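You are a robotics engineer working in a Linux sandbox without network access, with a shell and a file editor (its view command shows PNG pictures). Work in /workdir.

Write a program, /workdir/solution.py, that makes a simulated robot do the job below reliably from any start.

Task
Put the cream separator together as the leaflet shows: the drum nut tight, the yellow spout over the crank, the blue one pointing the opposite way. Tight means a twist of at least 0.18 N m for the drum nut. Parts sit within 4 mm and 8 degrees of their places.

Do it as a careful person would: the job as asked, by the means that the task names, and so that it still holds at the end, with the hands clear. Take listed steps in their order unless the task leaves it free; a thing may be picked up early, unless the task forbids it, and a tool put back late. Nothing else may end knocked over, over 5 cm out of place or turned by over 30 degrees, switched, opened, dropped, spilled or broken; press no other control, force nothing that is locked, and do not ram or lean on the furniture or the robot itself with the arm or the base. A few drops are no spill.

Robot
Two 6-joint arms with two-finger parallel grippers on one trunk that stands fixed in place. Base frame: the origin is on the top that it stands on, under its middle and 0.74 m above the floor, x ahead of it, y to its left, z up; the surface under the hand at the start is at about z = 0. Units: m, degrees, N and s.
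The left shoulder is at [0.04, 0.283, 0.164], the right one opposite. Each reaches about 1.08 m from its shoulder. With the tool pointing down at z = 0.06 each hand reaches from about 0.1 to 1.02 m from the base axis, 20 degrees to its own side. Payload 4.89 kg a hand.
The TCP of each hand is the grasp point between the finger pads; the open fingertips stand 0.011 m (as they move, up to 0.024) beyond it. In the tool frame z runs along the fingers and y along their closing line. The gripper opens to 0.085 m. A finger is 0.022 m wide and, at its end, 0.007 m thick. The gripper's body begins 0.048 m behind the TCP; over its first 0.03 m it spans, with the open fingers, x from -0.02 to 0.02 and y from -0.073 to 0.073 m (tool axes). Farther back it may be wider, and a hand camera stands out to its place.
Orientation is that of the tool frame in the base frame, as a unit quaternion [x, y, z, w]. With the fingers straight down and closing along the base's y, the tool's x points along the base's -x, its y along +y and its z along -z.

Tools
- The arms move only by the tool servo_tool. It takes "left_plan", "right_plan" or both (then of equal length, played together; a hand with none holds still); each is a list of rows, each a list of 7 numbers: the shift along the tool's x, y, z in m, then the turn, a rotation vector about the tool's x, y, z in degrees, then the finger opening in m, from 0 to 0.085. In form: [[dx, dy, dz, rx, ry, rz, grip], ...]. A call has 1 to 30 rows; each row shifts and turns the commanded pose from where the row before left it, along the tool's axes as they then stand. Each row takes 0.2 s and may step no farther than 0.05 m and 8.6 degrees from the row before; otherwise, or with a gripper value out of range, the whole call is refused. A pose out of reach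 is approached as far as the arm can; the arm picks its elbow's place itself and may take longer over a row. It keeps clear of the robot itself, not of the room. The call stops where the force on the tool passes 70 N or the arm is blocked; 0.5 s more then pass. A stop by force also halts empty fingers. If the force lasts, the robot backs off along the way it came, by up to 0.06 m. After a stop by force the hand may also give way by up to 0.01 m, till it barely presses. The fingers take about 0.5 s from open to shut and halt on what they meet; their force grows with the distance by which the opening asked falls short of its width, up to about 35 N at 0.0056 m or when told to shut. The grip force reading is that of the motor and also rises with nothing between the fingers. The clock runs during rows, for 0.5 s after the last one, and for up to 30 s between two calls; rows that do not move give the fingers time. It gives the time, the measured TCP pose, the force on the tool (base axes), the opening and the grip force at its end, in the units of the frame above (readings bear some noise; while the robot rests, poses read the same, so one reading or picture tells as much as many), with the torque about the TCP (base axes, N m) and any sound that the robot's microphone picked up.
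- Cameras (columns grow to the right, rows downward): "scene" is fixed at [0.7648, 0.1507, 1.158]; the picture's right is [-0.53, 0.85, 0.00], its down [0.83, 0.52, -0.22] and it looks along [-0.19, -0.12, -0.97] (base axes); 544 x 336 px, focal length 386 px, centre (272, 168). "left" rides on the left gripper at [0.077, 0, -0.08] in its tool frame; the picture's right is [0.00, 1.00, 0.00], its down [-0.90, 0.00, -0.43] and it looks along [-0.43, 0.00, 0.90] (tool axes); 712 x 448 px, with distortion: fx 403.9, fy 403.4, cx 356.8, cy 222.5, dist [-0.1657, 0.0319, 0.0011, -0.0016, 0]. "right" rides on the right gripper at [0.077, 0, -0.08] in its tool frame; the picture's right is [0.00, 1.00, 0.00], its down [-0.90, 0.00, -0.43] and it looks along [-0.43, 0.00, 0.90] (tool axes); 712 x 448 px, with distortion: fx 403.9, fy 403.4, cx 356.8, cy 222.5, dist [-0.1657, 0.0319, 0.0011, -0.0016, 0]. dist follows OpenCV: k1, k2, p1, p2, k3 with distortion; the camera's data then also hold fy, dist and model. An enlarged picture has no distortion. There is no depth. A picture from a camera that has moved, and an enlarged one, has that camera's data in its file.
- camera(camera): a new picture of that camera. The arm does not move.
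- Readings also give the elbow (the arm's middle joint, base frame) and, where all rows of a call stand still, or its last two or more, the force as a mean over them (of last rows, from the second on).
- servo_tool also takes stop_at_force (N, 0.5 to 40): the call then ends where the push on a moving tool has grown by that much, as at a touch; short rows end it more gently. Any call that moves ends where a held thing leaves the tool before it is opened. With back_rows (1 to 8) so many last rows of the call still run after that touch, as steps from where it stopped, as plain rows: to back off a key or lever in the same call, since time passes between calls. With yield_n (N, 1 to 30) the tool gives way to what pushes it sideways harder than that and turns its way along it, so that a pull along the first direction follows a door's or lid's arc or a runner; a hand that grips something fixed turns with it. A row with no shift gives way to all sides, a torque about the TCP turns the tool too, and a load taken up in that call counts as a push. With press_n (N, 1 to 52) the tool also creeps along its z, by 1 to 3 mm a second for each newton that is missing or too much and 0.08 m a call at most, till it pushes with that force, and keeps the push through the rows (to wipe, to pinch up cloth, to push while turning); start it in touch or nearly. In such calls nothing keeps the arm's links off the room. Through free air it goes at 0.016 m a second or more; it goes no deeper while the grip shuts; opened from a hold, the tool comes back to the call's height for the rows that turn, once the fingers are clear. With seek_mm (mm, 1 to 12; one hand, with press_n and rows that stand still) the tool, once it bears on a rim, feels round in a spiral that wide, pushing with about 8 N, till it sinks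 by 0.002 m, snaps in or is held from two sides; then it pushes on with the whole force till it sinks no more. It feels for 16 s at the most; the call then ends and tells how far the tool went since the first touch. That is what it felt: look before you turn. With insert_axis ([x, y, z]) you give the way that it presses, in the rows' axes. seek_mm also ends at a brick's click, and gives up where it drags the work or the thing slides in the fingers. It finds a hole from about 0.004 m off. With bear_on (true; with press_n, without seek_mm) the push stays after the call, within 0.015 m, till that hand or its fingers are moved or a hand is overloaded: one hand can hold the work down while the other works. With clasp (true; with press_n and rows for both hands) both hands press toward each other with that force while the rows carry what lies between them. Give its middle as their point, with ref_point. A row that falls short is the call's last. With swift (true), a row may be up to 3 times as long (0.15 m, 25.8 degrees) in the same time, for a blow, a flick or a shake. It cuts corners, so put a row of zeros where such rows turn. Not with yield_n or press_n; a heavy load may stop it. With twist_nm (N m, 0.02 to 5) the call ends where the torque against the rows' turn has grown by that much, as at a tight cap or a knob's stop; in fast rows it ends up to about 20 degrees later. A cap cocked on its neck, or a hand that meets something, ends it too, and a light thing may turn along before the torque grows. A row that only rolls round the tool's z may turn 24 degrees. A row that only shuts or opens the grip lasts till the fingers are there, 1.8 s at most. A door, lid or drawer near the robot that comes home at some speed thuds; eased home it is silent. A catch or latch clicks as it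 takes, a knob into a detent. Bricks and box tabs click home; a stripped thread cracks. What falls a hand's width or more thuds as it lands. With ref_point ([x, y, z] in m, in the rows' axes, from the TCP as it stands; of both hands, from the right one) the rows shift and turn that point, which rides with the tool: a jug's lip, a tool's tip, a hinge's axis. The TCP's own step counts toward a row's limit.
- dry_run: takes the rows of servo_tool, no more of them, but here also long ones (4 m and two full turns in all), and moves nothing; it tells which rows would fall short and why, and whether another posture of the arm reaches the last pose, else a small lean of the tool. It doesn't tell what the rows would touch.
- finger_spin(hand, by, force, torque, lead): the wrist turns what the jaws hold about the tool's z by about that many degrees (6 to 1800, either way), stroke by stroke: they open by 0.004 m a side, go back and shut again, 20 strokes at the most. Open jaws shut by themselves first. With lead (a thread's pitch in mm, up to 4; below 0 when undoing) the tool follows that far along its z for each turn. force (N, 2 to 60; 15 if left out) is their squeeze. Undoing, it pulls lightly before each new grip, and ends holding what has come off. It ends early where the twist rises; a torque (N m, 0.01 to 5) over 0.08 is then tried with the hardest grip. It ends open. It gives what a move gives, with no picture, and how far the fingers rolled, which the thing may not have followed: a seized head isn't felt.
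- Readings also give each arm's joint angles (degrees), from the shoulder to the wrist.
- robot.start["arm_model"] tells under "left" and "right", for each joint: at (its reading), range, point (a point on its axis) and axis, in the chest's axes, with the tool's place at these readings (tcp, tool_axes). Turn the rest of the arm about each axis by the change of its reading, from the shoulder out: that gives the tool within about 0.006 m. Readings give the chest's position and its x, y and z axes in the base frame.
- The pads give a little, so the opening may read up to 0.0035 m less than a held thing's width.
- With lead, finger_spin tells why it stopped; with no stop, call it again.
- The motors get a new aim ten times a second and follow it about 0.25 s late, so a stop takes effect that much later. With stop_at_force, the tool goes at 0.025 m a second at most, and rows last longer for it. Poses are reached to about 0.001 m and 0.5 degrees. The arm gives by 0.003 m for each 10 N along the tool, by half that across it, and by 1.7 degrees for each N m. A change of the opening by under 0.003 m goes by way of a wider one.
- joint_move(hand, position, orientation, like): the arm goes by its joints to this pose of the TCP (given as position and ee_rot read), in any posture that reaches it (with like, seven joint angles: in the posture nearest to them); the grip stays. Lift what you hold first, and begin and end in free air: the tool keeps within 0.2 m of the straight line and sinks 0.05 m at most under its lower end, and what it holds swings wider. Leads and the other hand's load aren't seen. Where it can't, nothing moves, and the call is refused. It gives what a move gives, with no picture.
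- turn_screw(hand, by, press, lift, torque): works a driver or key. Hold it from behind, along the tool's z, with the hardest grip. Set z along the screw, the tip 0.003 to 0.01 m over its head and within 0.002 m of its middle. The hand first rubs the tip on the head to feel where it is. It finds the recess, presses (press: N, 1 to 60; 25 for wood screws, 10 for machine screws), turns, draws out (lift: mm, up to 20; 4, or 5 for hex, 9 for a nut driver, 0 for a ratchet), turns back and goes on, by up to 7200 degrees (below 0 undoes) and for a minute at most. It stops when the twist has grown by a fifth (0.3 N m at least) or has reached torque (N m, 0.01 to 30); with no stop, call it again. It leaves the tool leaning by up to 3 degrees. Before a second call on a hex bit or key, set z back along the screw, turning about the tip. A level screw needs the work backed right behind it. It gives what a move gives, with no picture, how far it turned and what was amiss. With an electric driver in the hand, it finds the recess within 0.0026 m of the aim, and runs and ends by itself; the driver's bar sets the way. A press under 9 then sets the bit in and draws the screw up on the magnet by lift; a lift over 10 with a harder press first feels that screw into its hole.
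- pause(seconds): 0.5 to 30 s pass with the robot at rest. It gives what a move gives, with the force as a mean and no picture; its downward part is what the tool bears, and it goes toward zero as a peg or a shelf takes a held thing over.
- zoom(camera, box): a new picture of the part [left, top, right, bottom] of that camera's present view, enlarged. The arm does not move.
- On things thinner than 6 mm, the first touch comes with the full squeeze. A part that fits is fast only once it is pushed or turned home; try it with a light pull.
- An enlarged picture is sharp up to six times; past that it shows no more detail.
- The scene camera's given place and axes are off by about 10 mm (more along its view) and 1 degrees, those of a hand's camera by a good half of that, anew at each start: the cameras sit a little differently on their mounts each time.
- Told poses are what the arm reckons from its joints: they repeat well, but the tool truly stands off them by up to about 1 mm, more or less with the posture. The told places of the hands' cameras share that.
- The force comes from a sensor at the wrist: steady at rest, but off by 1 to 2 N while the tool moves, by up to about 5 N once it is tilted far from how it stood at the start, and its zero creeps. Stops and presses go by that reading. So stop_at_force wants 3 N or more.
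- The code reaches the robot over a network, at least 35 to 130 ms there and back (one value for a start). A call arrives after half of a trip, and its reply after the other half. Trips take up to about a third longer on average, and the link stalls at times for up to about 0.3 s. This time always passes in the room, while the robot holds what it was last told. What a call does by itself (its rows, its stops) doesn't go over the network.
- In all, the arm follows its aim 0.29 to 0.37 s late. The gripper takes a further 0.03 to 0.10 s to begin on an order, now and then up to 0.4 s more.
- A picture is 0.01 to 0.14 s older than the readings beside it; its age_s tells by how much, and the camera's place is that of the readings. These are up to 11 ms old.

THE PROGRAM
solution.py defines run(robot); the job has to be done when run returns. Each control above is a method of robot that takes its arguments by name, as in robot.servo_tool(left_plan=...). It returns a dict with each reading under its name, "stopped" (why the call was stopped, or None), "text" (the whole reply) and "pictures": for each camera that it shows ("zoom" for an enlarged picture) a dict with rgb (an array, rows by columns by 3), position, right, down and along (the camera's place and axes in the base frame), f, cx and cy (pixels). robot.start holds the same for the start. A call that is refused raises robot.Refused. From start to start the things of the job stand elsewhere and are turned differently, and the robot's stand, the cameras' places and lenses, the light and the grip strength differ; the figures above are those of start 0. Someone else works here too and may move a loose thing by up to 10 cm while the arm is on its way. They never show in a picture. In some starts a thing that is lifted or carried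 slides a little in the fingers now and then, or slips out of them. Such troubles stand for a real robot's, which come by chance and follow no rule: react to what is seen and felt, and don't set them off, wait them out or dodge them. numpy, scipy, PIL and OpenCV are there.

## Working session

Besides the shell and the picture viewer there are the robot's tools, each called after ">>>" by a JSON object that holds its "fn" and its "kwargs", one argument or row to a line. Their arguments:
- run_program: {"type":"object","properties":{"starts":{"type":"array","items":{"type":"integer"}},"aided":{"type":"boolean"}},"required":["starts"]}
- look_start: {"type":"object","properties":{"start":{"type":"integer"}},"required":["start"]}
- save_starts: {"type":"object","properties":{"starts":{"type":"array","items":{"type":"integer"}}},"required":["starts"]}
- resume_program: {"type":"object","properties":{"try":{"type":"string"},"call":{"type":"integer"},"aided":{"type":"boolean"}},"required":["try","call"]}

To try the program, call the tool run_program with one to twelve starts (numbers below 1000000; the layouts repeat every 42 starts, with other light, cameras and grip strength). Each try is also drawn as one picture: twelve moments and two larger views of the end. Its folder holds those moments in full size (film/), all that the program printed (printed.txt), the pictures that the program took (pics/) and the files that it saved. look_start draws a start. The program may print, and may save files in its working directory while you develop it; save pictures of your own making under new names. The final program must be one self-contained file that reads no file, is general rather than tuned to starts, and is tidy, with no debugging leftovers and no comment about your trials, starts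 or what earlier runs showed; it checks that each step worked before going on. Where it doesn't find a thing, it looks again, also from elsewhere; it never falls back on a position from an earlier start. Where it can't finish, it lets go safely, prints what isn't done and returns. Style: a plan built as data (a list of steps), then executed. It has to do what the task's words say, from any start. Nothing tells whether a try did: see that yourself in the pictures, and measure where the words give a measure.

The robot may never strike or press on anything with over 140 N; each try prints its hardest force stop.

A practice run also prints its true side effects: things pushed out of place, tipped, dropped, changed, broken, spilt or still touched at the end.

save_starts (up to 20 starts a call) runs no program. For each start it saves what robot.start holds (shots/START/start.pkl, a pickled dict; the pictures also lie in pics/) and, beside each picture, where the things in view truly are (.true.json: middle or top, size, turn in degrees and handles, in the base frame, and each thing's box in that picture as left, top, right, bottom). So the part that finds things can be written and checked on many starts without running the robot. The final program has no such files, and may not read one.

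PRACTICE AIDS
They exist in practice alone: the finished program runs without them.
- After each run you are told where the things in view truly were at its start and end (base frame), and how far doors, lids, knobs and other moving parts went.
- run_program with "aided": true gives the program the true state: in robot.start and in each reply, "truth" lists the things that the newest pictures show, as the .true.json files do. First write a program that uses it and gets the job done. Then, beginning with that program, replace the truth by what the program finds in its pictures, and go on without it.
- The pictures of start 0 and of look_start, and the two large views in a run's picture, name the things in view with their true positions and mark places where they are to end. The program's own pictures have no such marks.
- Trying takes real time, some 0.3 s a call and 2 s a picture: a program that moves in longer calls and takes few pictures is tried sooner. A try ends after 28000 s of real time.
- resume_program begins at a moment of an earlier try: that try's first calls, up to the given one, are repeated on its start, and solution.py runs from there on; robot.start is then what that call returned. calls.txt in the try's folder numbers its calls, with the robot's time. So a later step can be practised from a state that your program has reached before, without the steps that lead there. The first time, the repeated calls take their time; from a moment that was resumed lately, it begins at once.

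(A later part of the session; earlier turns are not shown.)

```bash
cd /workdir; cat dev/src/3_bench.py
```

```text
# ---------------------------------------------------------------- the bench and what lies on it

SURE = 0.3
TILE = 0.08


def tipped(*angles):
    return [turn(X, angle) for angle in angles]


# How a part may lie: the usual ways, and those after a fall. The crank can also stand on its hub and the end of its arm.
UPRIGHT, PROPPED = tipped(0), [turn(Y, 25.6)]
USUAL = {"crank": tipped(90)}
FALLEN = {"drum base": tipped(50, 90, 112), "disc": tipped(141, 180), "hood": tipped(90, 127, 180), "nut": tipped(90),
          "float": tipped(90, 124, 180), "chamber": tipped(90, 180), "bowl": tipped(66, 90, 180), "spout": tipped(180),
          "crank": tipped(-90) + PROPPED}


def is_round(thing):
    return thing.kind not in ("spout", "crank")


def tint_fits(thing, views):
    """Whether the pictures show the part's colour, for those parts that have one."""
    body = thing.shape.skin[np.hypot(*thing.shape.skin[:, :2].T) < 57 * MM]
    red, green, blue = np.mean([view.colour(carry(thing.pose, body)) for view in views], axis=0)
    return {"blue spout": blue > 0.9 * red, "yellow spout": blue < 0.65 * red,
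            "float": green < 0.66 * red, "crank": red < 0.55}.get(thing.name, True)


class Bench:
    """What is known to be where: the board, the growing separator and the loose parts."""

    def __init__(self):
        self.board = Thing("board", BOARD, shift([0.55, 0, 0]))
        self.leaflet = Thing("leaflet", LEAFLET)
        self.fixtures, self.tower, self.loose = [self.leaflet], [], []

    def things(self, but=None):
        return [t for t in (*self.fixtures, *self.tower, *self.loose) if t is not but and t.pose is not None]

    def named(self, name):
        return next(thing for thing in self.tower if thing.name == name)

    def inset(self, points):
        """How far points lie within the board's edge."""
        return (BOARD_HALF - np.abs(carry(inverse(self.board.pose), points)[..., :2])).min(-1)

    def clearance(self, points, radii=0.0, but=None):
        least = np.minimum(points[:, 2], self.board.distance(points)) - radii
        for thing in self.things(but):
            near = np.linalg.norm(points - thing.middle, axis=1) - radii < thing.shape.radius + 0.04
            if near.any():
                least[near] = np.minimum(least[near], thing.distance(points[near]) - (radii + 0 * least)[near])
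        return least.min()

    def lying(self, part, rotation, spot, level):
        """The part turned like this, with its middle over a spot and its lowest point on a level."""
        turned = part.at(rotation)
        return part.at(shift([*(spot - turned.middle)[:2], level - turned.skin[:, 2].min()]) @ rotation)

    def rests(self, part, spot, attitudes):
        """The ways the part could lie near a spot: flat on the board or the table, or leaning on the board's edge."""
        inset = self.inset(spot)
        levels = [BOARD_TOP] * int(inset > -TILE / 2) + [0.0] * int(inset < TILE / 2)
        if part.kind == "disc" and attitudes is UPRIGHT:
            levels.append(BOARD_TOP + PEG_LIFT)
        for attitude, level in product(attitudes, levels):
            for yaw in [0] if abs(attitude[2, 2]) > 0.99 else range(0, 360, 20):
                yield self.lying(part, turn(Z, yaw) @ attitude, spot, level)
        if attitudes is not UPRIGHT or part.kind in ("drum base", "disc"):
            return
        local = carry(inverse(self.board.pose), spot) * [1, 1, 0]
        foot = 2 * part.shape.profile[part.shape.profile[:, 1] < 2.5 * MM, 0].max()
        for axis, share in product((0, 1), (0.58, 0.7, 0.85)):
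            out = np.sign(local[axis] + 1e-9) * np.eye(3)[axis]
            beyond = local @ out - BOARD_HALF[axis]
            if abs(beyond) < 0.7 * TILE and inset > -0.7 * TILE:
                lean = turn(np.cross(Z, out), np.degrees(np.arcsin(BOARD_TOP / (share * foot))))
                yield part.at(self.board.pose @ shift(local - beyond * out + BOARD_TOP * Z) @ lean
                              @ shift((share - 0.5) * foot * out))

    def free_places(self, part, attitudes):
        """(penalty, pose) pairs in which a part could be put down on empty stretches of the board."""
        places, spots = [], carry(self.board.pose, lattice(0.4, 0.03))
        spots = spots[self.inset(spots) > min(part.shape.radius, 0.06) + 0.01]
        around = lattice(part.shape.radius, 0.015)
        around = around[np.linalg.norm(around, axis=1) < part.shape.radius + 0.005] + (BOARD_TOP + 0.022) * Z
        for handy in product([0.53], (0.22, -0.22, 0.34, -0.34), [0]):
            for spot in sorted(spots, key=lambda spot: np.linalg.norm(spot - handy)):
                if self.clearance(spot + around, but=part) > 0.021:
                    places += [(0.0, self.lying(part, turn(Z, yaw) @ attitude, spot, BOARD_TOP).pose)
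                               for yaw, attitude in product(range(0, 360, 30), attitudes)]
                    break
        return places

    def could_rest(self, part):
        """Whether a part in this pose would neither hang in the air nor stick in the board."""
        gap = min(self.board.distance(part.skin).min(), part.skin[:, 2].min())
        overhangs = part.skin[:, 2].min() > BOARD_TOP / 2 and self.inset(part.middle) < -5 * MM
        return -3.5 * MM < gap < 3.5 * MM + PEG_LIFT * (part.kind == "disc") and not overhangs

    def refine(self, part, views):
        """Fits a resting part to the pictures from a rough guess; gives its likeness."""
        others, flat = self.things(but=part), tilt_of(part.pose) < 3
        guess = part
        if part.kind == "spout":
            guess = best_of([part.turned(Z, yaw, part.pose[:3, 3]) for yaw in range(0, 360, 5)], views, 0, 2 * MM, others)
        elif not flat:
            guess = best_of([part.turned(Z, yaw) for yaw in range(-12, 13, 4)], views, 4 * MM, 1 * MM, others)
        part.pose = scan(guess, views, 3 * MM, 0.75 * MM, others, axes=(X, Y) if flat else (X, Y, Z))[1].pose
        return self.polish(part, views, others)

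    @staticmethod
    def polish(part, views, others):
        flat = tilt_of(part.pose) < 3
        tilt, rise = (1, 2 if part.kind == "disc" else 1) if flat else (6, 3)
        fit([part], views, part.pose @ shift(part.shape.middle), (tilt, tilt, 0.05 if is_round(part) else 6),
            (3, 3, rise), others, reaches=(2.5, 2, 1.2, 0.7, 0.4))
        return likeness(part, views, others)[0]

    def spots(self, near=None, reach=0.0):
        """Middles of the squares that cover the table, or the part of it near a place."""
        for local in lattice(0.56, TILE) + [TILE / 2, 0, 0.022]:
            spot = carry(self.board.pose, local)
            if -0.25 < local[0] < 0.21 and (near is None or np.abs(spot - near)[:2].max() < reach + TILE / 2):
                yield spot

    def search(self, part, views, near=None, reach=0.0, fallen=False):
        """Looks for a part among what is not yet accounted for; notes where it is and tells whether it was found."""
        last, part.pose = part.pose, None
        others, attitudes = self.things(), FALLEN[part.kind] if fallen else USUAL.get(part.kind, UPRIGHT)
        guesses = [scan(guess, views, TILE / 2, 2 * MM, others) for spot in self.spots(near, reach)
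                   for guess in self.rests(part, spot, attitudes)]
        if last is not None:
            guesses.append(scan(part.at(last), views, 10 * MM, 1 * MM, others))
        found, lead = [], 0.15
        for promise, guess in sorted(guesses, key=lambda pair: -pair[0]):
            if promise < max(0.15, 0.65 * lead) or len(found) == 8:
                break
            seen = [view for view in views if view.shows(guess.middle, guess.shape.radius / 2)]
            if seen and tint_fits(guess, seen) and not any(other.overlaps(guess) for other in others):
                score = self.refine(guess, seen) * self.could_rest(guess)
                found.append((score, guess))
                lead = max(lead, promise * (score > SURE))
        self.score, best = max(found, key=lambda pair: pair[0], default=(0.0, None))
        if self.score > SURE:
            part.pose = best.pose
        return part.pose is not None

    def find_frame(self, views):
        """Locates the board and the leaflet."""
        guesses = [self.board.at(shift([0.55, 0, 0]) @ turn(Z, yaw)) for yaw in range(-6, 7)]
        self.board = best_of(guesses, views, 0.16, 4 * MM, self.tower)
        fit([self.board], views, self.board.pose, (0.02, 0.02, 1), (4, 4, 0.2), self.tower, reaches=(5, 3.5, 2, 1))
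        guesses = [self.leaflet.at(shift([self.board.pose[0, 3] - 0.25, y, 0]) @ turn(Z, yaw))
                   for y in (-0.14, 0, 0.14) for yaw in range(-20, 21, 2)]
        self.leaflet.pose = best_of(guesses, views, 0.07, 3 * MM, self.tower).pose
```

```bash
cd /workdir; cat dev/src/4_arm.py dev/src/5_grips.py
```

```text
# ---------------------------------------------------------------- the arm

WIDE_OPEN = 0.085
TOUCH = 5.0
CROSS_OVER = 0.22
SWEEP_HEIGHT = 0.105
FOREARM_RADIUS, UPPER_ARM_RADIUS = 0.05, 0.06


class Kinematics:
    """Closed-form kinematics of one arm with its elbow up; the right arm is the left one's mirror image."""

    def __init__(self, hand, model, chest):
        self.mirror = np.diag([1.0, 1.0 if hand == "left" else -1.0, 1.0, 1.0])
        points = carry(self.mirror, np.array(model["point"]) + chest)
        tcp = carry(self.mirror, np.array(model["tcp"]) + chest)
        across = heading(90 - model["at"][0])
        in_plane = lambda v: np.linalg.norm(v - across * (v @ across))
        self.base = points[0]
        self.upper, self.fore = in_plane(points[3] - points[1]), in_plane(points[4] - points[3])
        self.shoulder_side, self.elbow_side, self.wrist_side = ((points[[1, 3, 5]] - self.base) @ across)
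        roll_axis = carry(self.mirror, model["axis"][5])
        self.wrist = abs((tcp - points[5]) @ roll_axis)
        self.tool = np.linalg.norm(np.cross(tcp - points[5], roll_axis))
        self.limits = np.delete(np.array(model["range"]), 2, 0)

    def forward(self, q):
        """The tool's pose and the line of the arm's links, from the shoulder to the wrist."""
        across = heading(90 - q[0])
        lean = lambda degrees: heading(-q[0], 90 - degrees)
        elbow = self.base + self.upper * lean(q[1])
        bend = elbow + self.fore * lean(q[1] + q[2])
        roll_axis = lean(q[1] + q[2] - q[3] + 90)
        wrist = bend + self.wrist_side * across + self.wrist * roll_axis
        tool = frame(np.stack([roll_axis, across, np.cross(roll_axis, across)], 1), wrist)
        tool = tool @ turn(X, q[4] - 90) @ turn(Z, q[5]) @ DOWN @ shift(self.tool * Z)
        links = [self.base + self.shoulder_side * across, elbow + self.shoulder_side * across,
                 elbow + self.elbow_side * across, bend + self.elbow_side * across,
                 bend + self.wrist_side * across, wrist]
        return self.mirror @ tool @ self.mirror, carry(self.mirror, links)

    def solve(self, pose):
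        """Joint angles for a pose, well away from limits and singular postures; None if there are none."""
        pose = self.mirror @ pose @ self.mirror
        pointing = pose[:3, 2]
        wrist = pose[:3, 3] - self.tool * pointing - self.base
        spread = np.hypot(*wrist[:2])
        if spread < 1.5 * abs(self.wrist_side):
            return None
        pan = np.degrees(np.arctan2(wrist[1], wrist[0]) - np.arcsin(self.wrist_side / spread))
        ahead, across = heading(pan), heading(pan + 90)
        roll = np.degrees(np.arccos(np.clip(-pointing @ across, -1, 1)))
        roll_axis = unit(np.cross(pointing, across))
        bend = wrist - self.wrist * roll_axis
        reach = np.hypot(bend @ ahead, bend[2])
        cosine = (reach ** 2 - self.upper ** 2 - self.fore ** 2) / (2 * self.upper * self.fore)
        if not (abs(cosine) < 0.975 and 14 < roll < 166):
            return None
        elbow = np.arccos(cosine)
        lift = np.arctan2(bend @ ahead, bend[2]) - np.arctan2(self.fore * np.sin(elbow), self.upper + self.fore * cosine)
        pitch = np.degrees(lift + elbow + np.arctan2(roll_axis[2], roll_axis @ ahead))
        spin = np.degrees(np.arctan2(pose[:3, 0] @ np.cross(pointing, roll_axis), -pose[:3, 0] @ roll_axis))
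        lowest = self.limits[3, 0]
        q = np.array([-pan, np.degrees(lift), np.degrees(elbow), (pitch - lowest) % 360 + lowest, roll, spin])
        return q if ((q > self.limits[:, 0] + 4) & (q < self.limits[:, 1] - 4)).all() else None


def straight(a, b):
    return lambda share: between(a, b, share)


def paced(curve, pace=0.046, turn_pace=8.2):
    """Poses along a curve, no farther apart than the paces, with a gentle start and end."""
    ticks = np.linspace(0, 1, 25)
    poses = [curve(tick) for tick in ticks]
    steps = [inverse(a) @ b for a, b in zip(poses, poses[1:])]
    effort = np.cumsum([0] + [max(np.linalg.norm(step[:3, 3]) / pace, np.linalg.norm(rotation_vector(step)) / turn_pace)
                              for step in steps])
    if effort[-1] < 0.25:
        return poses[-1:]
    count = np.arange(1, int(effort[-1]) + 4)
    speed = np.minimum(np.minimum(count, count[::-1]), 3)
    return [curve(tick) for tick in np.interp(np.cumsum(speed) / speed.sum() * effort[-1], effort, ticks)]


def beads(corners, count=6):
    return np.vstack([np.linspace(a, b, count) for a, b in zip(corners, corners[1:])])


class Arm:
    """One arm with its gripper and camera. `load` is what it holds, posed in the tool's frame."""

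    def __init__(self, robot, hand, readings, bench):
        self.robot, self.hand, self.readings, self.bench = robot, hand, readings, bench
        self.side = 1 if hand == "left" else -1
        self.kinematics = Kinematics(hand, readings["arm_model"][hand], np.array(readings["chest position"]))
        self.lens, self.camera = readings["pictures"][hand], Camera()
        self.opening, self.load = WIDE_OPEN, None

    @property
    def pose(self):
        rotation = Rotation.from_quat(self.readings[f"{self.hand}_ee_rot"]).as_matrix()
        return frame(rotation, self.readings[f"{self.hand}_position"])

    @property
    def gap(self):
        return float(np.clip(self.readings[f"{self.hand}_finger_gap"], 0, WIDE_OPEN))

    def outline(self, gap, load):
        return np.vstack([gripper_shape(gap).skin, HOUSING.skin, *([load.skin] if load else [])])

    def room(self, pose, gap, load=None, but=None):
        """How far the hand, its load and the forearm stay from everything on the bench."""
        joints = self.kinematics.solve(pose)
        if joints is None or self.side * pose[1, 3] < -CROSS_OVER:
            return -1.0
        forearm = beads([*self.kinematics.forward(joints)[1][2:], carry(pose, -0.125 * Z)])
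        return min(self.bench.clearance(carry(pose, self.outline(gap, load)), but=but),
                   self.bench.clearance(forearm, FOREARM_RADIUS, but))

    def strain(self, pose):
        """How awkward a pose is: wrist turned far, tool leaning, across the middle, upper arm near the leaflet."""
        joints = self.kinematics.solve(pose)
        if joints is None:
            return np.inf
        wrist = (joints[5] / 120) ** 2 + ((joints[4] - 90) / 65) ** 4 + (angle_between(pose[:3, 2], -Z) / 45) ** 2
        return 0.4 * wrist + max(0.0, -self.side * pose[1, 3]) / 0.2 + (self.brush(joints) / 0.05) ** 2

    def brush(self, joints):
        """How far the leaflet's top edge would have to give way, ahead or aside, to the upper arm."""
        shoulder, elbow = carry(inverse(self.bench.leaflet.pose), self.kinematics.forward(joints)[1][:2])
        along = unit(elbow - shoulder)
        edge = LEAFLET_CORNER - shoulder
        ahead = (UPPER_ARM_RADIUS + edge[2] * along[0]) / max(along[2], 0.1) - edge[0]
        aside = UPPER_ARM_RADIUS + LEAFLET_CORNER[1] - abs(shoulder[1] + along[1] * (edge[::2] @ along[::2]))
        return max(0.0, min(ahead, aside))

    def call(self, control, **arguments):
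        self.readings.update(getattr(self.robot, control)(**arguments))
        note("call", control, self.readings["stopped"], self.readings[f"{self.hand}_contact_force"]) if self.readings["stopped"] and "changed by as much" not in self.readings["stopped"] else 0  #DEV
        [note("TEXT", l) for l in self.readings["text"].split("\n") if not l.startswith(("left", "right", "chest", "time_s", "stopped", "fingers rolled", "strokes"))]  #DEV
        if self.load and self.gap < self.least_gap:
            name, self.load = self.load.name, None
            raise Setback(f"the {name} left the fingers")
        return self.readings["stopped"]

    def follow(self, poses, **options):
        """Moves through the poses, one row each; gives the reason if it was stopped."""
        steps = [inverse(a) @ b for a, b in zip([self.pose, *poses], poses)]
        rows = [[*step[:3, 3].tolist(), *rotation_vector(step).tolist(), self.opening] for step in steps]
        for first in range(0, len(rows), 30):
            if stopped := self.call("servo_tool", **{f"{self.hand}_plan": rows[first:first + 30]}, **options):
                return stopped
        return None

    def run_along(self, curves, pace=0.046):
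        poses = [pose for curve in curves for pose in paced(curve, pace)]
        if stopped := self.follow(poses + poses[-1:] * 2):
            raise Setback(f"the {self.hand} arm was stopped: {stopped}")

    def move(self, goal, pace=0.025):
        self.run_along([straight(self.pose, goal)], pace)

    def feel(self, goal, force=TOUCH, slow_at=()):
        """Goes straight toward a goal until it touches something, slowly at these distances (m) before it."""
        start, poses = self.pose, []
        left = length = max(np.linalg.norm(goal[:3, 3] - start[:3, 3]), 1e-6)
        while left > 0:
            left -= 1.5 * MM if any(-3 * MM < left - spot < 7 * MM for spot in slow_at) else 5 * MM
            poses.append(between(start, goal, min(1.0, 1 - left / length)))
        return self.follow(poses + poses[-1:] * 2, stop_at_force=force)

    def swing(self, a, b):
        first, last = self.kinematics.solve(a), self.kinematics.solve(b)
        return None if first is None or last is None else lambda share: self.kinematics.forward(first + share * (last - first))[0]

    def route(self, goal, gap):
        """The lowest clear way to a goal: straight up, a swing of the joints, straight down."""
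        start, outline = self.pose, self.outline(gap, self.load)
        far = np.linalg.norm((goal - start)[:2, 3]) > 0.05
        ends = min(self.room(pose, gap, self.load) for pose in (start, goal))
        clear = lambda curve, margin: all(self.room(pose, gap, self.load) > margin for pose in paced(curve, 0.02, 6))
        for level in np.arange(min(start[2, 3], goal[2, 3]), 0.6, 0.025):
            up, over = (shift(max(0.0, level - pose[2, 3]) * Z) @ pose for pose in (start, goal))
            swing = self.swing(up, over)
            if not swing or far and min(carry(pose, outline)[:, 2].min() for pose in (up, over)) < SWEEP_HEIGHT:
                continue
            if clear(swing, 0.022 if far else min(0.012, ends - 2 * MM)):
                legs = [straight(start, up), swing, straight(over, goal)]
                if all(clear(leg, min(0.006, ends - 2 * MM)) for leg in legs[::2]):
                    return legs
        raise Setback(f"the {self.hand} arm has no clear way")

    def travel(self, goal, opening=None):
        legs = self.route(goal, self.gap if opening is None else max(self.gap, opening))
        self.opening = self.opening if opening is None else opening
        self.run_along(legs)

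    def set_fingers(self, opening):
        self.opening = opening
        self.call("servo_tool", **{f"{self.hand}_plan": [[0, 0, 0, 0, 0, 0, opening]]})

    def grip(self, part, width):
        self.set_fingers(0.0)
        if abs(self.gap - width) > 3 * MM:
            raise Setback(f"the fingers closed to {self.gap / MM:.0f} mm on the {part.name}")
        self.load, self.least_gap = part.at(inverse(self.pose) @ part.pose), min(width / 2, 6 * MM)

    def let_go(self, opening):
        self.load = None
        self.set_fingers(opening)

    def snap(self, region):
        picture = self.robot.zoom(camera=self.hand, box=[int(edge) for edge in region])["pictures"]["zoom"]
        return View(picture, self.camera, self.pose[:3, 3], self.gap)

    def look(self, points, margin):
        """An enlarged picture of these points and a margin around them."""
        size, (k1, k2) = np.array(self.lens["rgb"].shape[1::-1]), self.lens["dist"][:2]
        local = carry(inverse(self.pose @ self.camera.mount), points)
        depth = np.maximum(local[:, 2:], 0.03)
        rays = np.vstack([(local[:, :2] + sign * margin) / depth for sign in (-1, 1)])
        spread = (rays ** 2).sum(1, keepdims=True)
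        pixels = rays * (1 + k1 * spread + k2 * spread ** 2) * self.lens["f"] + [self.lens["cx"], self.lens["cy"]]
        low, high = np.clip(pixels.min(0), 0, size), np.clip(pixels.max(0), 0, size)
        span = size * max(((high - low) / size).max(), 1 / 4)
        corner = np.clip((low + high - span) / 2, 0, size - span)
        return self.snap([*corner, *(corner + span)])

    def viewpoint(self, target, yaw, distance, slant):
        """The upright tool pose whose camera sees a target from a distance, slanting from the vertical."""
        pose = turn(Z, yaw) @ DOWN
        eye = target + distance * heading(yaw + 180, 90 - slant)
        return shift(eye - carry(pose, self.camera.mount[:3, 3])) @ pose
# ---------------------------------------------------------------- choosing a hand and a grip

HOVER = 0.06
STEEPEST_PICK = 58
REGRIP, TOO_AWKWARD = 1.5, 12.0


@dataclass(frozen=True)
class Hold:
    """Where the pads meet a part (mm), how wide it is there and how far the fingertips reach past that point."""
    point: tuple
    width: float
    bite: float
    play: float = 8
    bearings: tuple = (0,)
    penalty: float = 0.0

    @property
    def opening(self):
        return (self.width + 2 * self.play) * MM

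    def grip(self, bearing, lean, shallower):
        """The tool's pose in the part's frame."""
        reach = (self.bite - shallower) * MM - fingertip(self.width * MM)
        return shift(np.array(self.point) * MM) @ turn(Z, bearing) @ turn(Y, lean) @ DOWN @ shift(reach * Z)


HOLDS = {
    "drum base": [Hold((0, 0, 54), 14, 14, play=11)],
    "disc": [Hold((0, 0, 2.5), 48, 3.5)],
    "hood": [Hold((0, 0, 14), 58, 7)],
    "nut": [Hold((0, 0, 7), 27.6, 5)],
    "spout": [Hold((70, 0, 25.5), 22, 7), Hold((70, 0, 25.5), 22, 7, bearings=(180,), penalty=1.5)],
    "chamber": [Hold((0, 0, 33), 46.8, 5.5, play=6), Hold((0, 54, 47), 4.8, 9, penalty=1.0)],
    "float": [Hold((0, 0, 21), 14, 6.5)],
    "bowl": [Hold((0, 67.8, 53), 6, 9, play=9)],
    "crank": [Hold((38, 0, 44.5), 18, 7, play=7, bearings=tuple(range(0, 360, 30)))],
}


@dataclass
class Move:
    """A way to carry a part from one pose to another; `grip` is the tool's pose in the part's frame."""
    cost: float = np.inf
    arm: Arm = None
    hold: Hold = None
    grip: np.ndarray = None
    source: np.ndarray = None
    goal: np.ndarray = None
    final: bool = True


def alike(part, pose):
    """The (penalty, pose) pairs that amount to the same for this part."""
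    return [(0.0, pose @ turn(Z, yaw)) for yaw in (range(0, 360, 10) if is_round(part) else [0])]


def ranked(arm, places, grip, steepest=180):
    """The (penalty, pose) places that an arm can reach with a grip, the easiest first."""
    costs = [(penalty + arm.strain(pose @ grip), pose) for penalty, pose in places
             if (pose @ grip)[2, 2] <= -np.cos(np.radians(steepest))]
    return sorted((place for place in costs if place[0] < np.inf), key=lambda place: place[0])


def roomiest(arm, hold, part, places, grip):
    """The best of these ranked places that leaves the hand room to come, close, open and go."""
    best = np.inf, None
    for cost, pose in places:
        tool = pose @ grip
        states = [(0, hold.width * MM), (0, hold.opening), (HOVER / 2, hold.opening), (HOVER, hold.opening)]
        if cost < best[0] and all(arm.room(tool @ shift(-back * Z), gap, but=part) > 0.3 * MM for back, gap in states):
            cramped = 1 - min(arm.room(shift(0.012 * Z) @ tool, hold.opening, but=part) / 0.012, 1)
            best = min(best, (cost + cramped, pose), key=lambda place: place[0])
    return best


def choose(arms, part, sources, goals, most_lean=180, failed=()):
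    """The best single move that takes a part from one of the sources to one of the goals."""
    candidates = []
    for arm, hold, lean in product(arms, HOLDS[part.kind], range(-170, 181, 10)):
        for bearing in hold.bearings if abs(lean) <= most_lean else ():
            grip = hold.grip(bearing, lean, 0)
            if (picks := ranked(arm, sources, grip, STEEPEST_PICK)) and (places := ranked(arm, goals, grip)):
                penalty = hold.penalty + 0.4 * abs(np.sin(np.radians(2 * lean)))
                penalty += sum(0.7 for move in failed if move.arm is arm and move.hold is hold
                               and angle_between(move.grip[:3, 2], grip[:3, 2]) < 15)
                candidates += [(penalty + shallower / hold.bite, arm, hold, hold.grip(bearing, lean, shallower), picks, places)
                               for shallower in np.arange(0, min(hold.bite, 7), 2)]
    best, bound = Move(), lambda candidate: candidate[0] + candidate[4][0][0] + candidate[5][0][0]
    for candidate in sorted(candidates, key=bound):
        penalty, arm, hold, grip, picks, places = candidate
        if bound(candidate) >= min(best.cost, TOO_AWKWARD):
            break
        if part.shape.distance(carry(grip, arm.outline((hold.width + 4) * MM, None))).min() > 0:
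            taking, source = roomiest(arm, hold, part, picks, grip)
            if penalty + taking + places[0][0] < best.cost:
                setting, goal = roomiest(arm, hold, part, places, grip)
                best = min(best, Move(penalty + taking + setting, arm, hold, grip, source, goal), key=lambda move: move.cost)
    return best


def as_it_lies(part):
    return [frame(part.pose[:3, :3])]


def stages_for(part):
    """The attitudes in which a part may be put down on its way, the last one first."""
    if part.kind == "crank":
        return PROPPED, as_it_lies(part)
    return (UPRIGHT,) if tilt_of(part.pose) < 45 else (UPRIGHT, tipped(90), as_it_lies(part))


def next_move(arms, bench, part, goals, stages, most_lean=180, failed=()):
    """The first move of the easiest way to a goal, which may lead over places where the part is put down and
    taken anew. Its cost is that of the whole way."""
    best = choose(arms, part, alike(part, part.pose), goals, most_lean, failed)
    places = bench.free_places(part, stages[0]) if stages and best.cost > 2 * REGRIP else []
    for _ in range(3):
        onward = choose(arms, part, places, goals, most_lean, failed)
        if onward.cost + 2 * REGRIP >= best.cost:
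            break
        first = next_move(arms, bench, part, alike(part, onward.source), stages[1:], failed=failed)
        first.cost, first.final = first.cost + onward.cost + REGRIP, False
        best = min(best, first, key=lambda move: move.cost)
        places = [place for place in places if place[1] is not onward.source and best.cost > onward.cost + 3.5 * REGRIP]
    return best
```

```bash
cd /workdir; cat dev/src/6_job.py
```

```text
# ---------------------------------------------------------------- the plan

@dataclass(frozen=True)
class Step:
    """One part to fit. It goes in along its own axis; distances are in mm before its seat."""
    part: str
    kind: str
    on: str
    seat: tuple = (0, 0, 0)     # in the frame of the part that carries it
    start: float = 0            # from here it is aimed and goes in straight
    entry: float = 0            # here it can first touch
    release: float = 0          # here it is let go, if the fingers can't follow it all the way
    attitude: tuple = (0, 0)    # its turns about the stand's y and then its own z
    turns: tuple = tuple(range(0, 360, 10))
    most_lean: float = 50
    joint: str = "plain"


PLAN = [
    Step("drum base", "drum base", "stand", (0, 0, 99.5), 45, 14, most_lean=0, joint="square"),
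    *[Step(f"disc {n + 1}", "disc", "drum base", (0, 0, 24 + 4.7 * n), 95 - 5 * n, 43.5 - 5 * n, release=2.5)
      for n in range(4)],
    Step("hood", "hood", "drum base", (0, 0, 24.5), 95, 20),
    Step("nut", "nut", "drum base", (0, 0, 68.5), 40, 12.5, release=12, most_lean=0, joint="thread"),
    Step("blue spout", "spout", "stand", (0, 0, 101.2), 95, 5, attitude=(0, 180), turns=(0,)),
    Step("crank", "crank", "board"),   # moved aside while the arm can still reach over the separator
    Step("yellow spout", "spout", "blue spout", (0, 0, 33), 65, 5, turns=(0,)),
    Step("chamber", "chamber", "yellow spout", (0, 0, 33), 45, 5),
    Step("float", "float", "chamber", (0, 0, 25.5), 50, 14, release=2.5),
    Step("bowl", "bowl", "chamber", (0, 0, 51), 35, 5),
    Step("crank", "crank", "shaft", (53, 0, 58.2), 40, 17.5, attitude=(90, 180), turns=(0, 90, -90), most_lean=180),
]
SEARCH_ORDER = ("bowl", "spout", "chamber", "hood", "drum base", "disc", "float", "crank", "nut")
SURVEY_BOXES = ([0, 0, 440, 277], [272, 0, 712, 277])
THREAD_PITCH = 2.0
NUT_TORQUE = 0.28


# ---------------------------------------------------------------- doing it

class Job:
    def __init__(self, robot):
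        self.bench, readings = Bench(), dict(robot.start)
        self.arms = [Arm(robot, hand, readings, self.bench) for hand in HANDS]
        self.parts = {step.part: Thing(step.part, SHAPES[step.kind]) for step in PLAN}
        self.bench.loose = list(self.parts.values())
        self.stand = Thing("stand", SHAPES["stand"])
        self.arm = None

    def park(self, arm):
        place = shift([0.45, 0.52 * arm.side, 0.40]) @ DOWN
        if np.linalg.norm((arm.pose - place)[:3, 3]) > 0.02:
            arm.travel(place)

    def use(self, arm):
        """Gives the bench to one arm."""
        self.arm = self.arms[1 - self.arms.index(arm)]
        self.park(self.arm)
        self.arm = arm
        return arm

    # ------------------------------------------------------------ looking round

    def overview(self, arm, aside=0.0):
        views = []
        for ahead in (0.40, 0.62):
            self.use(arm).travel(shift([ahead, (0.25 + aside) * arm.side, 0.39]) @ DOWN, WIDE_OPEN)
            views += [arm.snap(region) for region in SURVEY_BOXES]
        return views

    def find_stand(self, arm):
        """Finds the stand with one hand's camera and calibrates that camera on it; gives the pictures."""
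        for aside in (0.0, -0.08, 0.06):
            views = self.overview(arm, aside)
            guesses = [self.stand.at(shift([x, y, BOARD_TOP])) for x in (0.42, 0.54, 0.66) for y in (-0.12, 0, 0.12)]
            self.stand.pose = best_of(guesses, views, 0.06, 4 * MM).pose
            self.bench.tower = [self.stand]
            for yaw, slant in ((-80, 38), (0, 22), (80, 32)):
                arm.travel(arm.viewpoint(carry(self.stand.pose, 0.1 * Z), yaw * arm.side, 0.235, slant))
                views.append(arm.look(self.stand.skin, 0.025))
            score = calibrate(arm.camera, self.stand, [view for view in views if view.shows(self.stand.middle)])
            note("calibrated", arm.hand, round(score, 2), self.stand)  #DEV
            if score > 0.45:
                return views
        raise Setback("the stand is nowhere to be seen")

    def orient_stand(self, views):
        """The square spindle gives the stand's turn up to a quarter, the crank shaft tells which quarter."""
        def evidence(kind, yaw):
            ratio, shown = likeness(Thing(kind, SHAPES[kind], self.stand.pose @ turn(Z, yaw)), views, [self.stand])
            return (ratio - 0.15) * shown

        square_yaw = max(range(0, 90, 3), key=lambda yaw: evidence("spindle", yaw))
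        yaws = [square_yaw + quarter + more for quarter in range(0, 360, 90) for more in range(-4, 5)]
        self.stand.pose = self.stand.pose @ turn(Z, max(yaws, key=lambda yaw: evidence("shaft", yaw)))
        self.bench.tower += [Thing(kind, SHAPES[kind], self.stand.pose) for kind in ("spindle", "shaft")]
        fit(self.bench.tower, views, self.stand.pose, (0.05, 0.05, 2), (0.5, 0.5, 0.2), reaches=(1, 0.7, 0.4))

    def survey(self):
        right, left = (self.find_stand(arm) for arm in self.arms[::-1])
        self.orient_stand([view for view in right + left if view.shows(self.stand.middle)])
        views = right[:4] + left[:4]
        self.bench.find_frame(views)
        note("stand", self.stand, "board", self.bench.board, "leaflet", self.bench.leaflet)  #DEV
        for part in sorted(self.parts.values(), key=lambda part: SEARCH_ORDER.index(part.kind)):
            if self.bench.search(part, views) and part.kind == "disc" and part.pose[2, 3] > BOARD_TOP + PEG_LIFT / 2:
                self.bench.fixtures.append(Thing("peg", PEG, shift([*part.pose[:2, 3], BOARD_TOP])))
            note("found", part, round(self.bench.score, 2))  #DEV

    def look_for(self, part, near=None):
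        """Looks for a part from one place after another: close to where it was, then over the whole table."""
        def found(views, **where):
            return any(self.bench.search(part, views, fallen=fallen, **where) for fallen in (False, True))

        if near is not None:
            spot, views = np.array([*near[:2], 0.03]), []
            arm = self.arm if self.arm.side * spot[1] > -0.1 else self.arms[int(spot[1] < 0)]
            for yaw in (0, 70 * arm.side, -70 * arm.side):
                pose = arm.viewpoint(spot, yaw, 0.34, 15)
                pose[2, 3] = max(pose[2, 3], max(thing.skin[:, 2].max() for thing in self.bench.tower) + 0.05)
                if arm.room(pose, WIDE_OPEN) > 0.02:
                    self.use(arm).travel(pose, WIDE_OPEN)
                    views.append(arm.look(spot[None], 0.14))
                    if len(views) > 1 and found(views, near=spot, reach=0.13):
                        return
        for aside in (0.0, 0.1, -0.12):
            if found([view for arm in self.arms for view in self.overview(arm, aside)]):
                return
        raise Setback(f"the {part.name} is nowhere to be seen")

    def still_there(self, part, views):
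        """Refits a loose part, if the last of the pictures shows it about where it was."""
        others = self.bench.things(but=part)
        guess = scan(part, views[-1:], 6 * MM, 1 * MM, others)[1]
        self.bench.polish(guess, views, others)
        score = likeness(guess, views[-1:], others)[0]
        note("glance", part.name, round(score, 2), delta(part.pose, guess.pose))  #DEV
        if score > SURE:
            part.pose = guess.pose
        return score > SURE

    # ------------------------------------------------------------ taking a part

    def seat(self, step):
        """The pose of a step's part in its seat, upright with the stand and centred where it enters."""
        rotation = (self.stand.pose @ turn(Y, step.attitude[0]) @ turn(Z, step.attitude[1]))[:3, :3]
        carrier = self.bench.named(step.on).pose
        out = rotation[:, 2] * step.entry * MM
        return frame(rotation, carry(carrier, np.array(step.seat) * MM + self.stand.pose[:3, :3].T @ out) - out)

    def seats(self, step):
        seat = self.seat(step) @ shift(step.release * MM * Z)
        return [(0.0 if len(step.turns) > 4 or not yaw else 4.0, seat @ turn(Z, yaw)) for yaw in step.turns]

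    def handy_places(self, part):
        """Places where the crank can wait for the arm on the shaft's side, with its handle toward that arm."""
        side = np.sign(0.3 * self.stand.pose[1, 0] - self.bench.leaflet.pose[1, 3])
        return [(10 * abs(pose[1, 3] - 0.3 * side) + angle_between(pose[:3, 2], np.array([-1, side, 0])) / 60, pose)
                for _, pose in self.bench.free_places(part, as_it_lies(part))]

    def take(self, part, move):
        """Goes to a part and grips it; tells whether it was still there to be gripped."""
        arm = self.use(move.arm)
        arm.travel(part.pose @ move.grip @ shift(-HOVER * Z), move.hold.opening)
        views = [arm.look(part.skin, 0.015)]
        if not self.still_there(part, views):
            return False
        arm.move(part.pose @ move.grip @ shift(-(HOVER - 0.015) * Z))
        if arm.feel(part.pose @ move.grip, slow_at=(0,)):
            raise Setback(f"the fingers met something on their way to the {part.name}")
        views.append(arm.look(part.skin, 0.01))
        if not self.still_there(part, views):
            self.withdraw()
            return False
        if np.linalg.norm((part.pose @ move.grip - arm.pose)[:3, 3]) > 0.7 * MM:
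            arm.feel(part.pose @ move.grip, slow_at=(0,))
        arm.grip(part, move.hold.width * MM)
        note("gripped", part.name, round(arm.gap * 1000, 1))  #DEV
        part.pose = None
        arm.move(shift(0.04 * Z) @ arm.pose, pace=0.015)
        return True

    def withdraw(self):
        self.arm.move(self.arm.pose @ shift(-HOVER * Z), pace=0.02)

    # ------------------------------------------------------------ fitting a part

    def refit_load(self, view):
        """Finds how the load now sits in the fingers."""
        arm, tower = self.arm, self.bench.things()
        expected, trials = arm.load.at(arm.pose @ arm.load.pose), []
        across, pads = arm.pose[:3, 1], carry(arm.pose, 0.012 * Z)
        for slide, angles in ((2, [0]), (10, range(-30, 31, 3))):
            guess = best_of([expected.turned(across, angle, pads) for angle in angles], [view], slide * MM, 1 * MM,
                            tower, axes=(arm.pose[:3, 0], arm.pose[:3, 2]))
            fit([guess], [view], arm.pose @ shift(0.012 * Z), (1.5, 4, 1.5), (1.5, 1.5, 1), tower, reaches=(2, 1.5, 1, 0.6, 0.4))
            trials.append((likeness(guess, [view], tower)[0], guess))
            if trials[-1][0] > 0.5:
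                break
        score, held = max(trials, key=lambda trial: trial[0])
        note("load", held.name, np.array([t[0] for t in trials]), delta(arm.load.pose, inverse(arm.pose) @ held.pose, tool=True))  #DEV
        if score < SURE:
            raise Setback(f"the {held.name} doesn't show as it should in the fingers")
        arm.load.pose = inverse(arm.pose) @ held.pose
        return held

    def refit_tower(self, view, step, part):
        """Lines the separator up with a picture: all of it, then the part that carries this step's."""
        tower, carrier = self.bench.tower, self.bench.named(step.on)
        before = carrier.pose  #DEV
        fit(tower, [view], self.stand.pose, (0.05, 0.05, 0.5), (1.5, 1.5, 0.4), [part], reaches=(2.5, 1.5, 0.8, 0.4))
        if carrier is not self.stand:
            fit([carrier], [view], carrier.pose, (0.4, 0.4, 0.1), (0.4, 0.4, 0.2), [*tower, part], reaches=(1, 0.6, 0.4))
        note("tower", step.on, np.round(likeness(carrier, [view], [*tower, part]), 2), delta(before, carrier.pose))  #DEV

    def surroundings(self, step):
        """Points of the carrier that are worth having in a picture."""
        skin, seat = self.bench.named(step.on).skin, self.seat(step)
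        return skin[carry(inverse(seat), skin)[:, 2] > -0.02]

    def aim(self, step, spin):
        """Looks at the load and its seat; gives the tool's pose for the load to sit in it."""
        arm = self.arm
        for _ in range(3):
            held = arm.load.at(arm.pose @ arm.load.pose)
            view = arm.look(np.vstack([held.skin, self.surroundings(step)]), 0.008)
            self.refit_tower(view, step, self.refit_load(view))
            start = self.seat(step) @ spin @ shift(step.start * MM * Z) @ inverse(arm.load.pose)
            change = inverse(arm.pose) @ start
            arm.move(start)
            if np.linalg.norm(change[:3, 3]) < 5 * MM and np.linalg.norm(rotation_vector(change)) < 5:
                break
        return self.seat(step) @ spin

    def push_in(self, step, seat):
        """Feels the load into a seat; gives by how much it stays short of where it is to be let go."""
        arm = self.arm
        goal = step.release if step.release and step.joint != "thread" else step.release - 2.5
        stopped = arm.feel(seat @ shift(goal * MM * Z) @ inverse(arm.load.pose), slow_at=(0, (step.entry - goal) * MM))
        short = (inverse(seat) @ arm.pose @ arm.load.pose)[2, 3] - step.release * MM
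        note("push", step.part, bool(stopped), "short %.1f" % (short * 1000), arm.readings[f"{arm.hand}_contact_force"])  #DEV
        return short

    def insert(self, step, spin):
        arm = self.arm
        tool_at = lambda seat, out: seat @ shift(out * MM * Z) @ inverse(arm.load.pose)
        arm.travel(tool_at(self.seat(step) @ spin, 95 if step.kind == "crank" else step.start))
        if step.kind == "crank":
            arm.move(tool_at(self.seat(step) @ spin, step.start))
        for _ in range(3):
            seat = self.aim(step, spin)
            for yaw in range(-45, 50, 9) if step.joint == "square" else [0]:
                if step.joint == "square":
                    arm.move(tool_at(seat @ turn(Z, yaw), step.entry + 3))
                if self.push_in(step, seat @ turn(Z, yaw)) < 2.2 * MM:
                    return
                if step.joint == "square":
                    arm.move(tool_at(seat @ turn(Z, yaw), step.entry + 3))
            arm.move(tool_at(seat, step.start), pace=0.012)
        raise Setback(f"the {step.part} won't go into its seat")

    def tighten(self):
        arm = self.arm
        for _ in range(5):
            arm.call("finger_spin", hand=arm.hand, by=1800, force=25, torque=NUT_TORQUE, lead=THREAD_PITCH)
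            note("spin", arm.readings["stopped"], [l for l in arm.readings["text"].split("\n") if not l.startswith(("left", "right", "chest"))], arm.pose[:3, 3])  #DEV
            if arm.readings["stopped"]:
                return
        raise Setback("the nut turns without getting tight")

    def seated(self, step, part):
        """Looks whether a part that was let go sits in its seat, and notes where it is."""
        seat = self.seat(step)
        part.pose = seat if len(step.turns) > 4 else frame(part.pose[:3, :3], seat[:3, 3])
        view = self.arm.look(np.vstack([part.skin, self.surroundings(step)]), 0.008)
        self.refit_tower(view, step, part)
        seat = self.seat(step)
        fit([part], [view], part.pose, (1.5, 1.5, 0.05 if is_round(part) else 3), (1.5, 1.5, 1.5), self.bench.tower,
            reaches=(2.5, 1.5, 1, 0.6, 0.4))
        score, off = likeness(part, [view], self.bench.tower)[0], inverse(seat) @ part.pose
        askew = tilt_of(off) if is_round(part) else min(np.linalg.norm(rotation_vector(turn(Z, -yaw) @ off)) for yaw in step.turns)
        note("seated", part.name, round(score, 2), delta(np.eye(4), off))  #DEV
        return score > SURE and np.linalg.norm(off[:3, 3]) < 3 * MM and askew < 5

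    def put_down(self, part, goal, opening):
        arm = self.arm
        arm.travel(shift(0.03 * Z) @ goal @ inverse(arm.load.pose))
        arm.feel(shift(-4 * MM * Z) @ goal @ inverse(arm.load.pose), slow_at=(0, 5 * MM))
        self.release(part, opening)

    def release(self, part, opening):
        part.pose = self.arm.pose @ self.arm.load.pose
        self.arm.let_go(opening)
        self.withdraw()

    def attempt(self, step, part, failed):
        """One go at a step; tells whether it is done."""
        if step.on == "board":
            move = next_move(self.arms, self.bench, part, self.handy_places(part), (), failed=failed)
        else:
            move = next_move(self.arms, self.bench, part, self.seats(step), stages_for(part), step.most_lean, failed)
        if not move.arm:
            raise Setback(f"no hand can get hold of the {part.name}")
        note("move", part.name, move.final, move.arm.hand, round(move.cost, 2), "lean %.0f" % angle_between(move.grip[:3, 2], -Z))  #DEV
        part.pose = move.source
        if not self.take(part, move):
            self.look_for(part, part.middle)
            return False
        if not move.final or step.on == "board":
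            self.put_down(part, move.goal, move.hold.opening)
            return move.final
        failed.append(move)
        self.insert(step, frame((inverse(self.seat(step)) @ move.goal)[:3, :3]))
        if step.joint == "thread":
            self.tighten()
        self.release(part, move.hold.opening)
        if not self.seated(step, part):
            raise Setback(f"the {part.name} doesn't sit as it should")
        self.bench.loose.remove(part)
        self.bench.tower.append(part)
        return True

    def do(self, step):
        part, failed = self.parts[step.part], []
        if part.pose is None:
            self.look_for(part)
        for _ in range(5):
            if self.attempt(step, part, failed):
                return
        raise Setback(f"the {part.name} could not be fitted")


def run(robot):
    job, to_do = Job(robot), list(PLAN)
    job, to_do = dev_start(robot, job, to_do)  #DEV
    try:
        if not job.bench.tower:  #DEV
            job.survey()  #DEV
        while to_do:
            dev_checkpoint(robot, job, to_do)  #DEV
            job.do(to_do[0])
            to_do.pop(0)
    except Setback as setback:
        print(f"Not done: {', '.join(step.part for step in to_do)} ({setback}).")
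    for arm in job.arms:
        job.park(arm)
```

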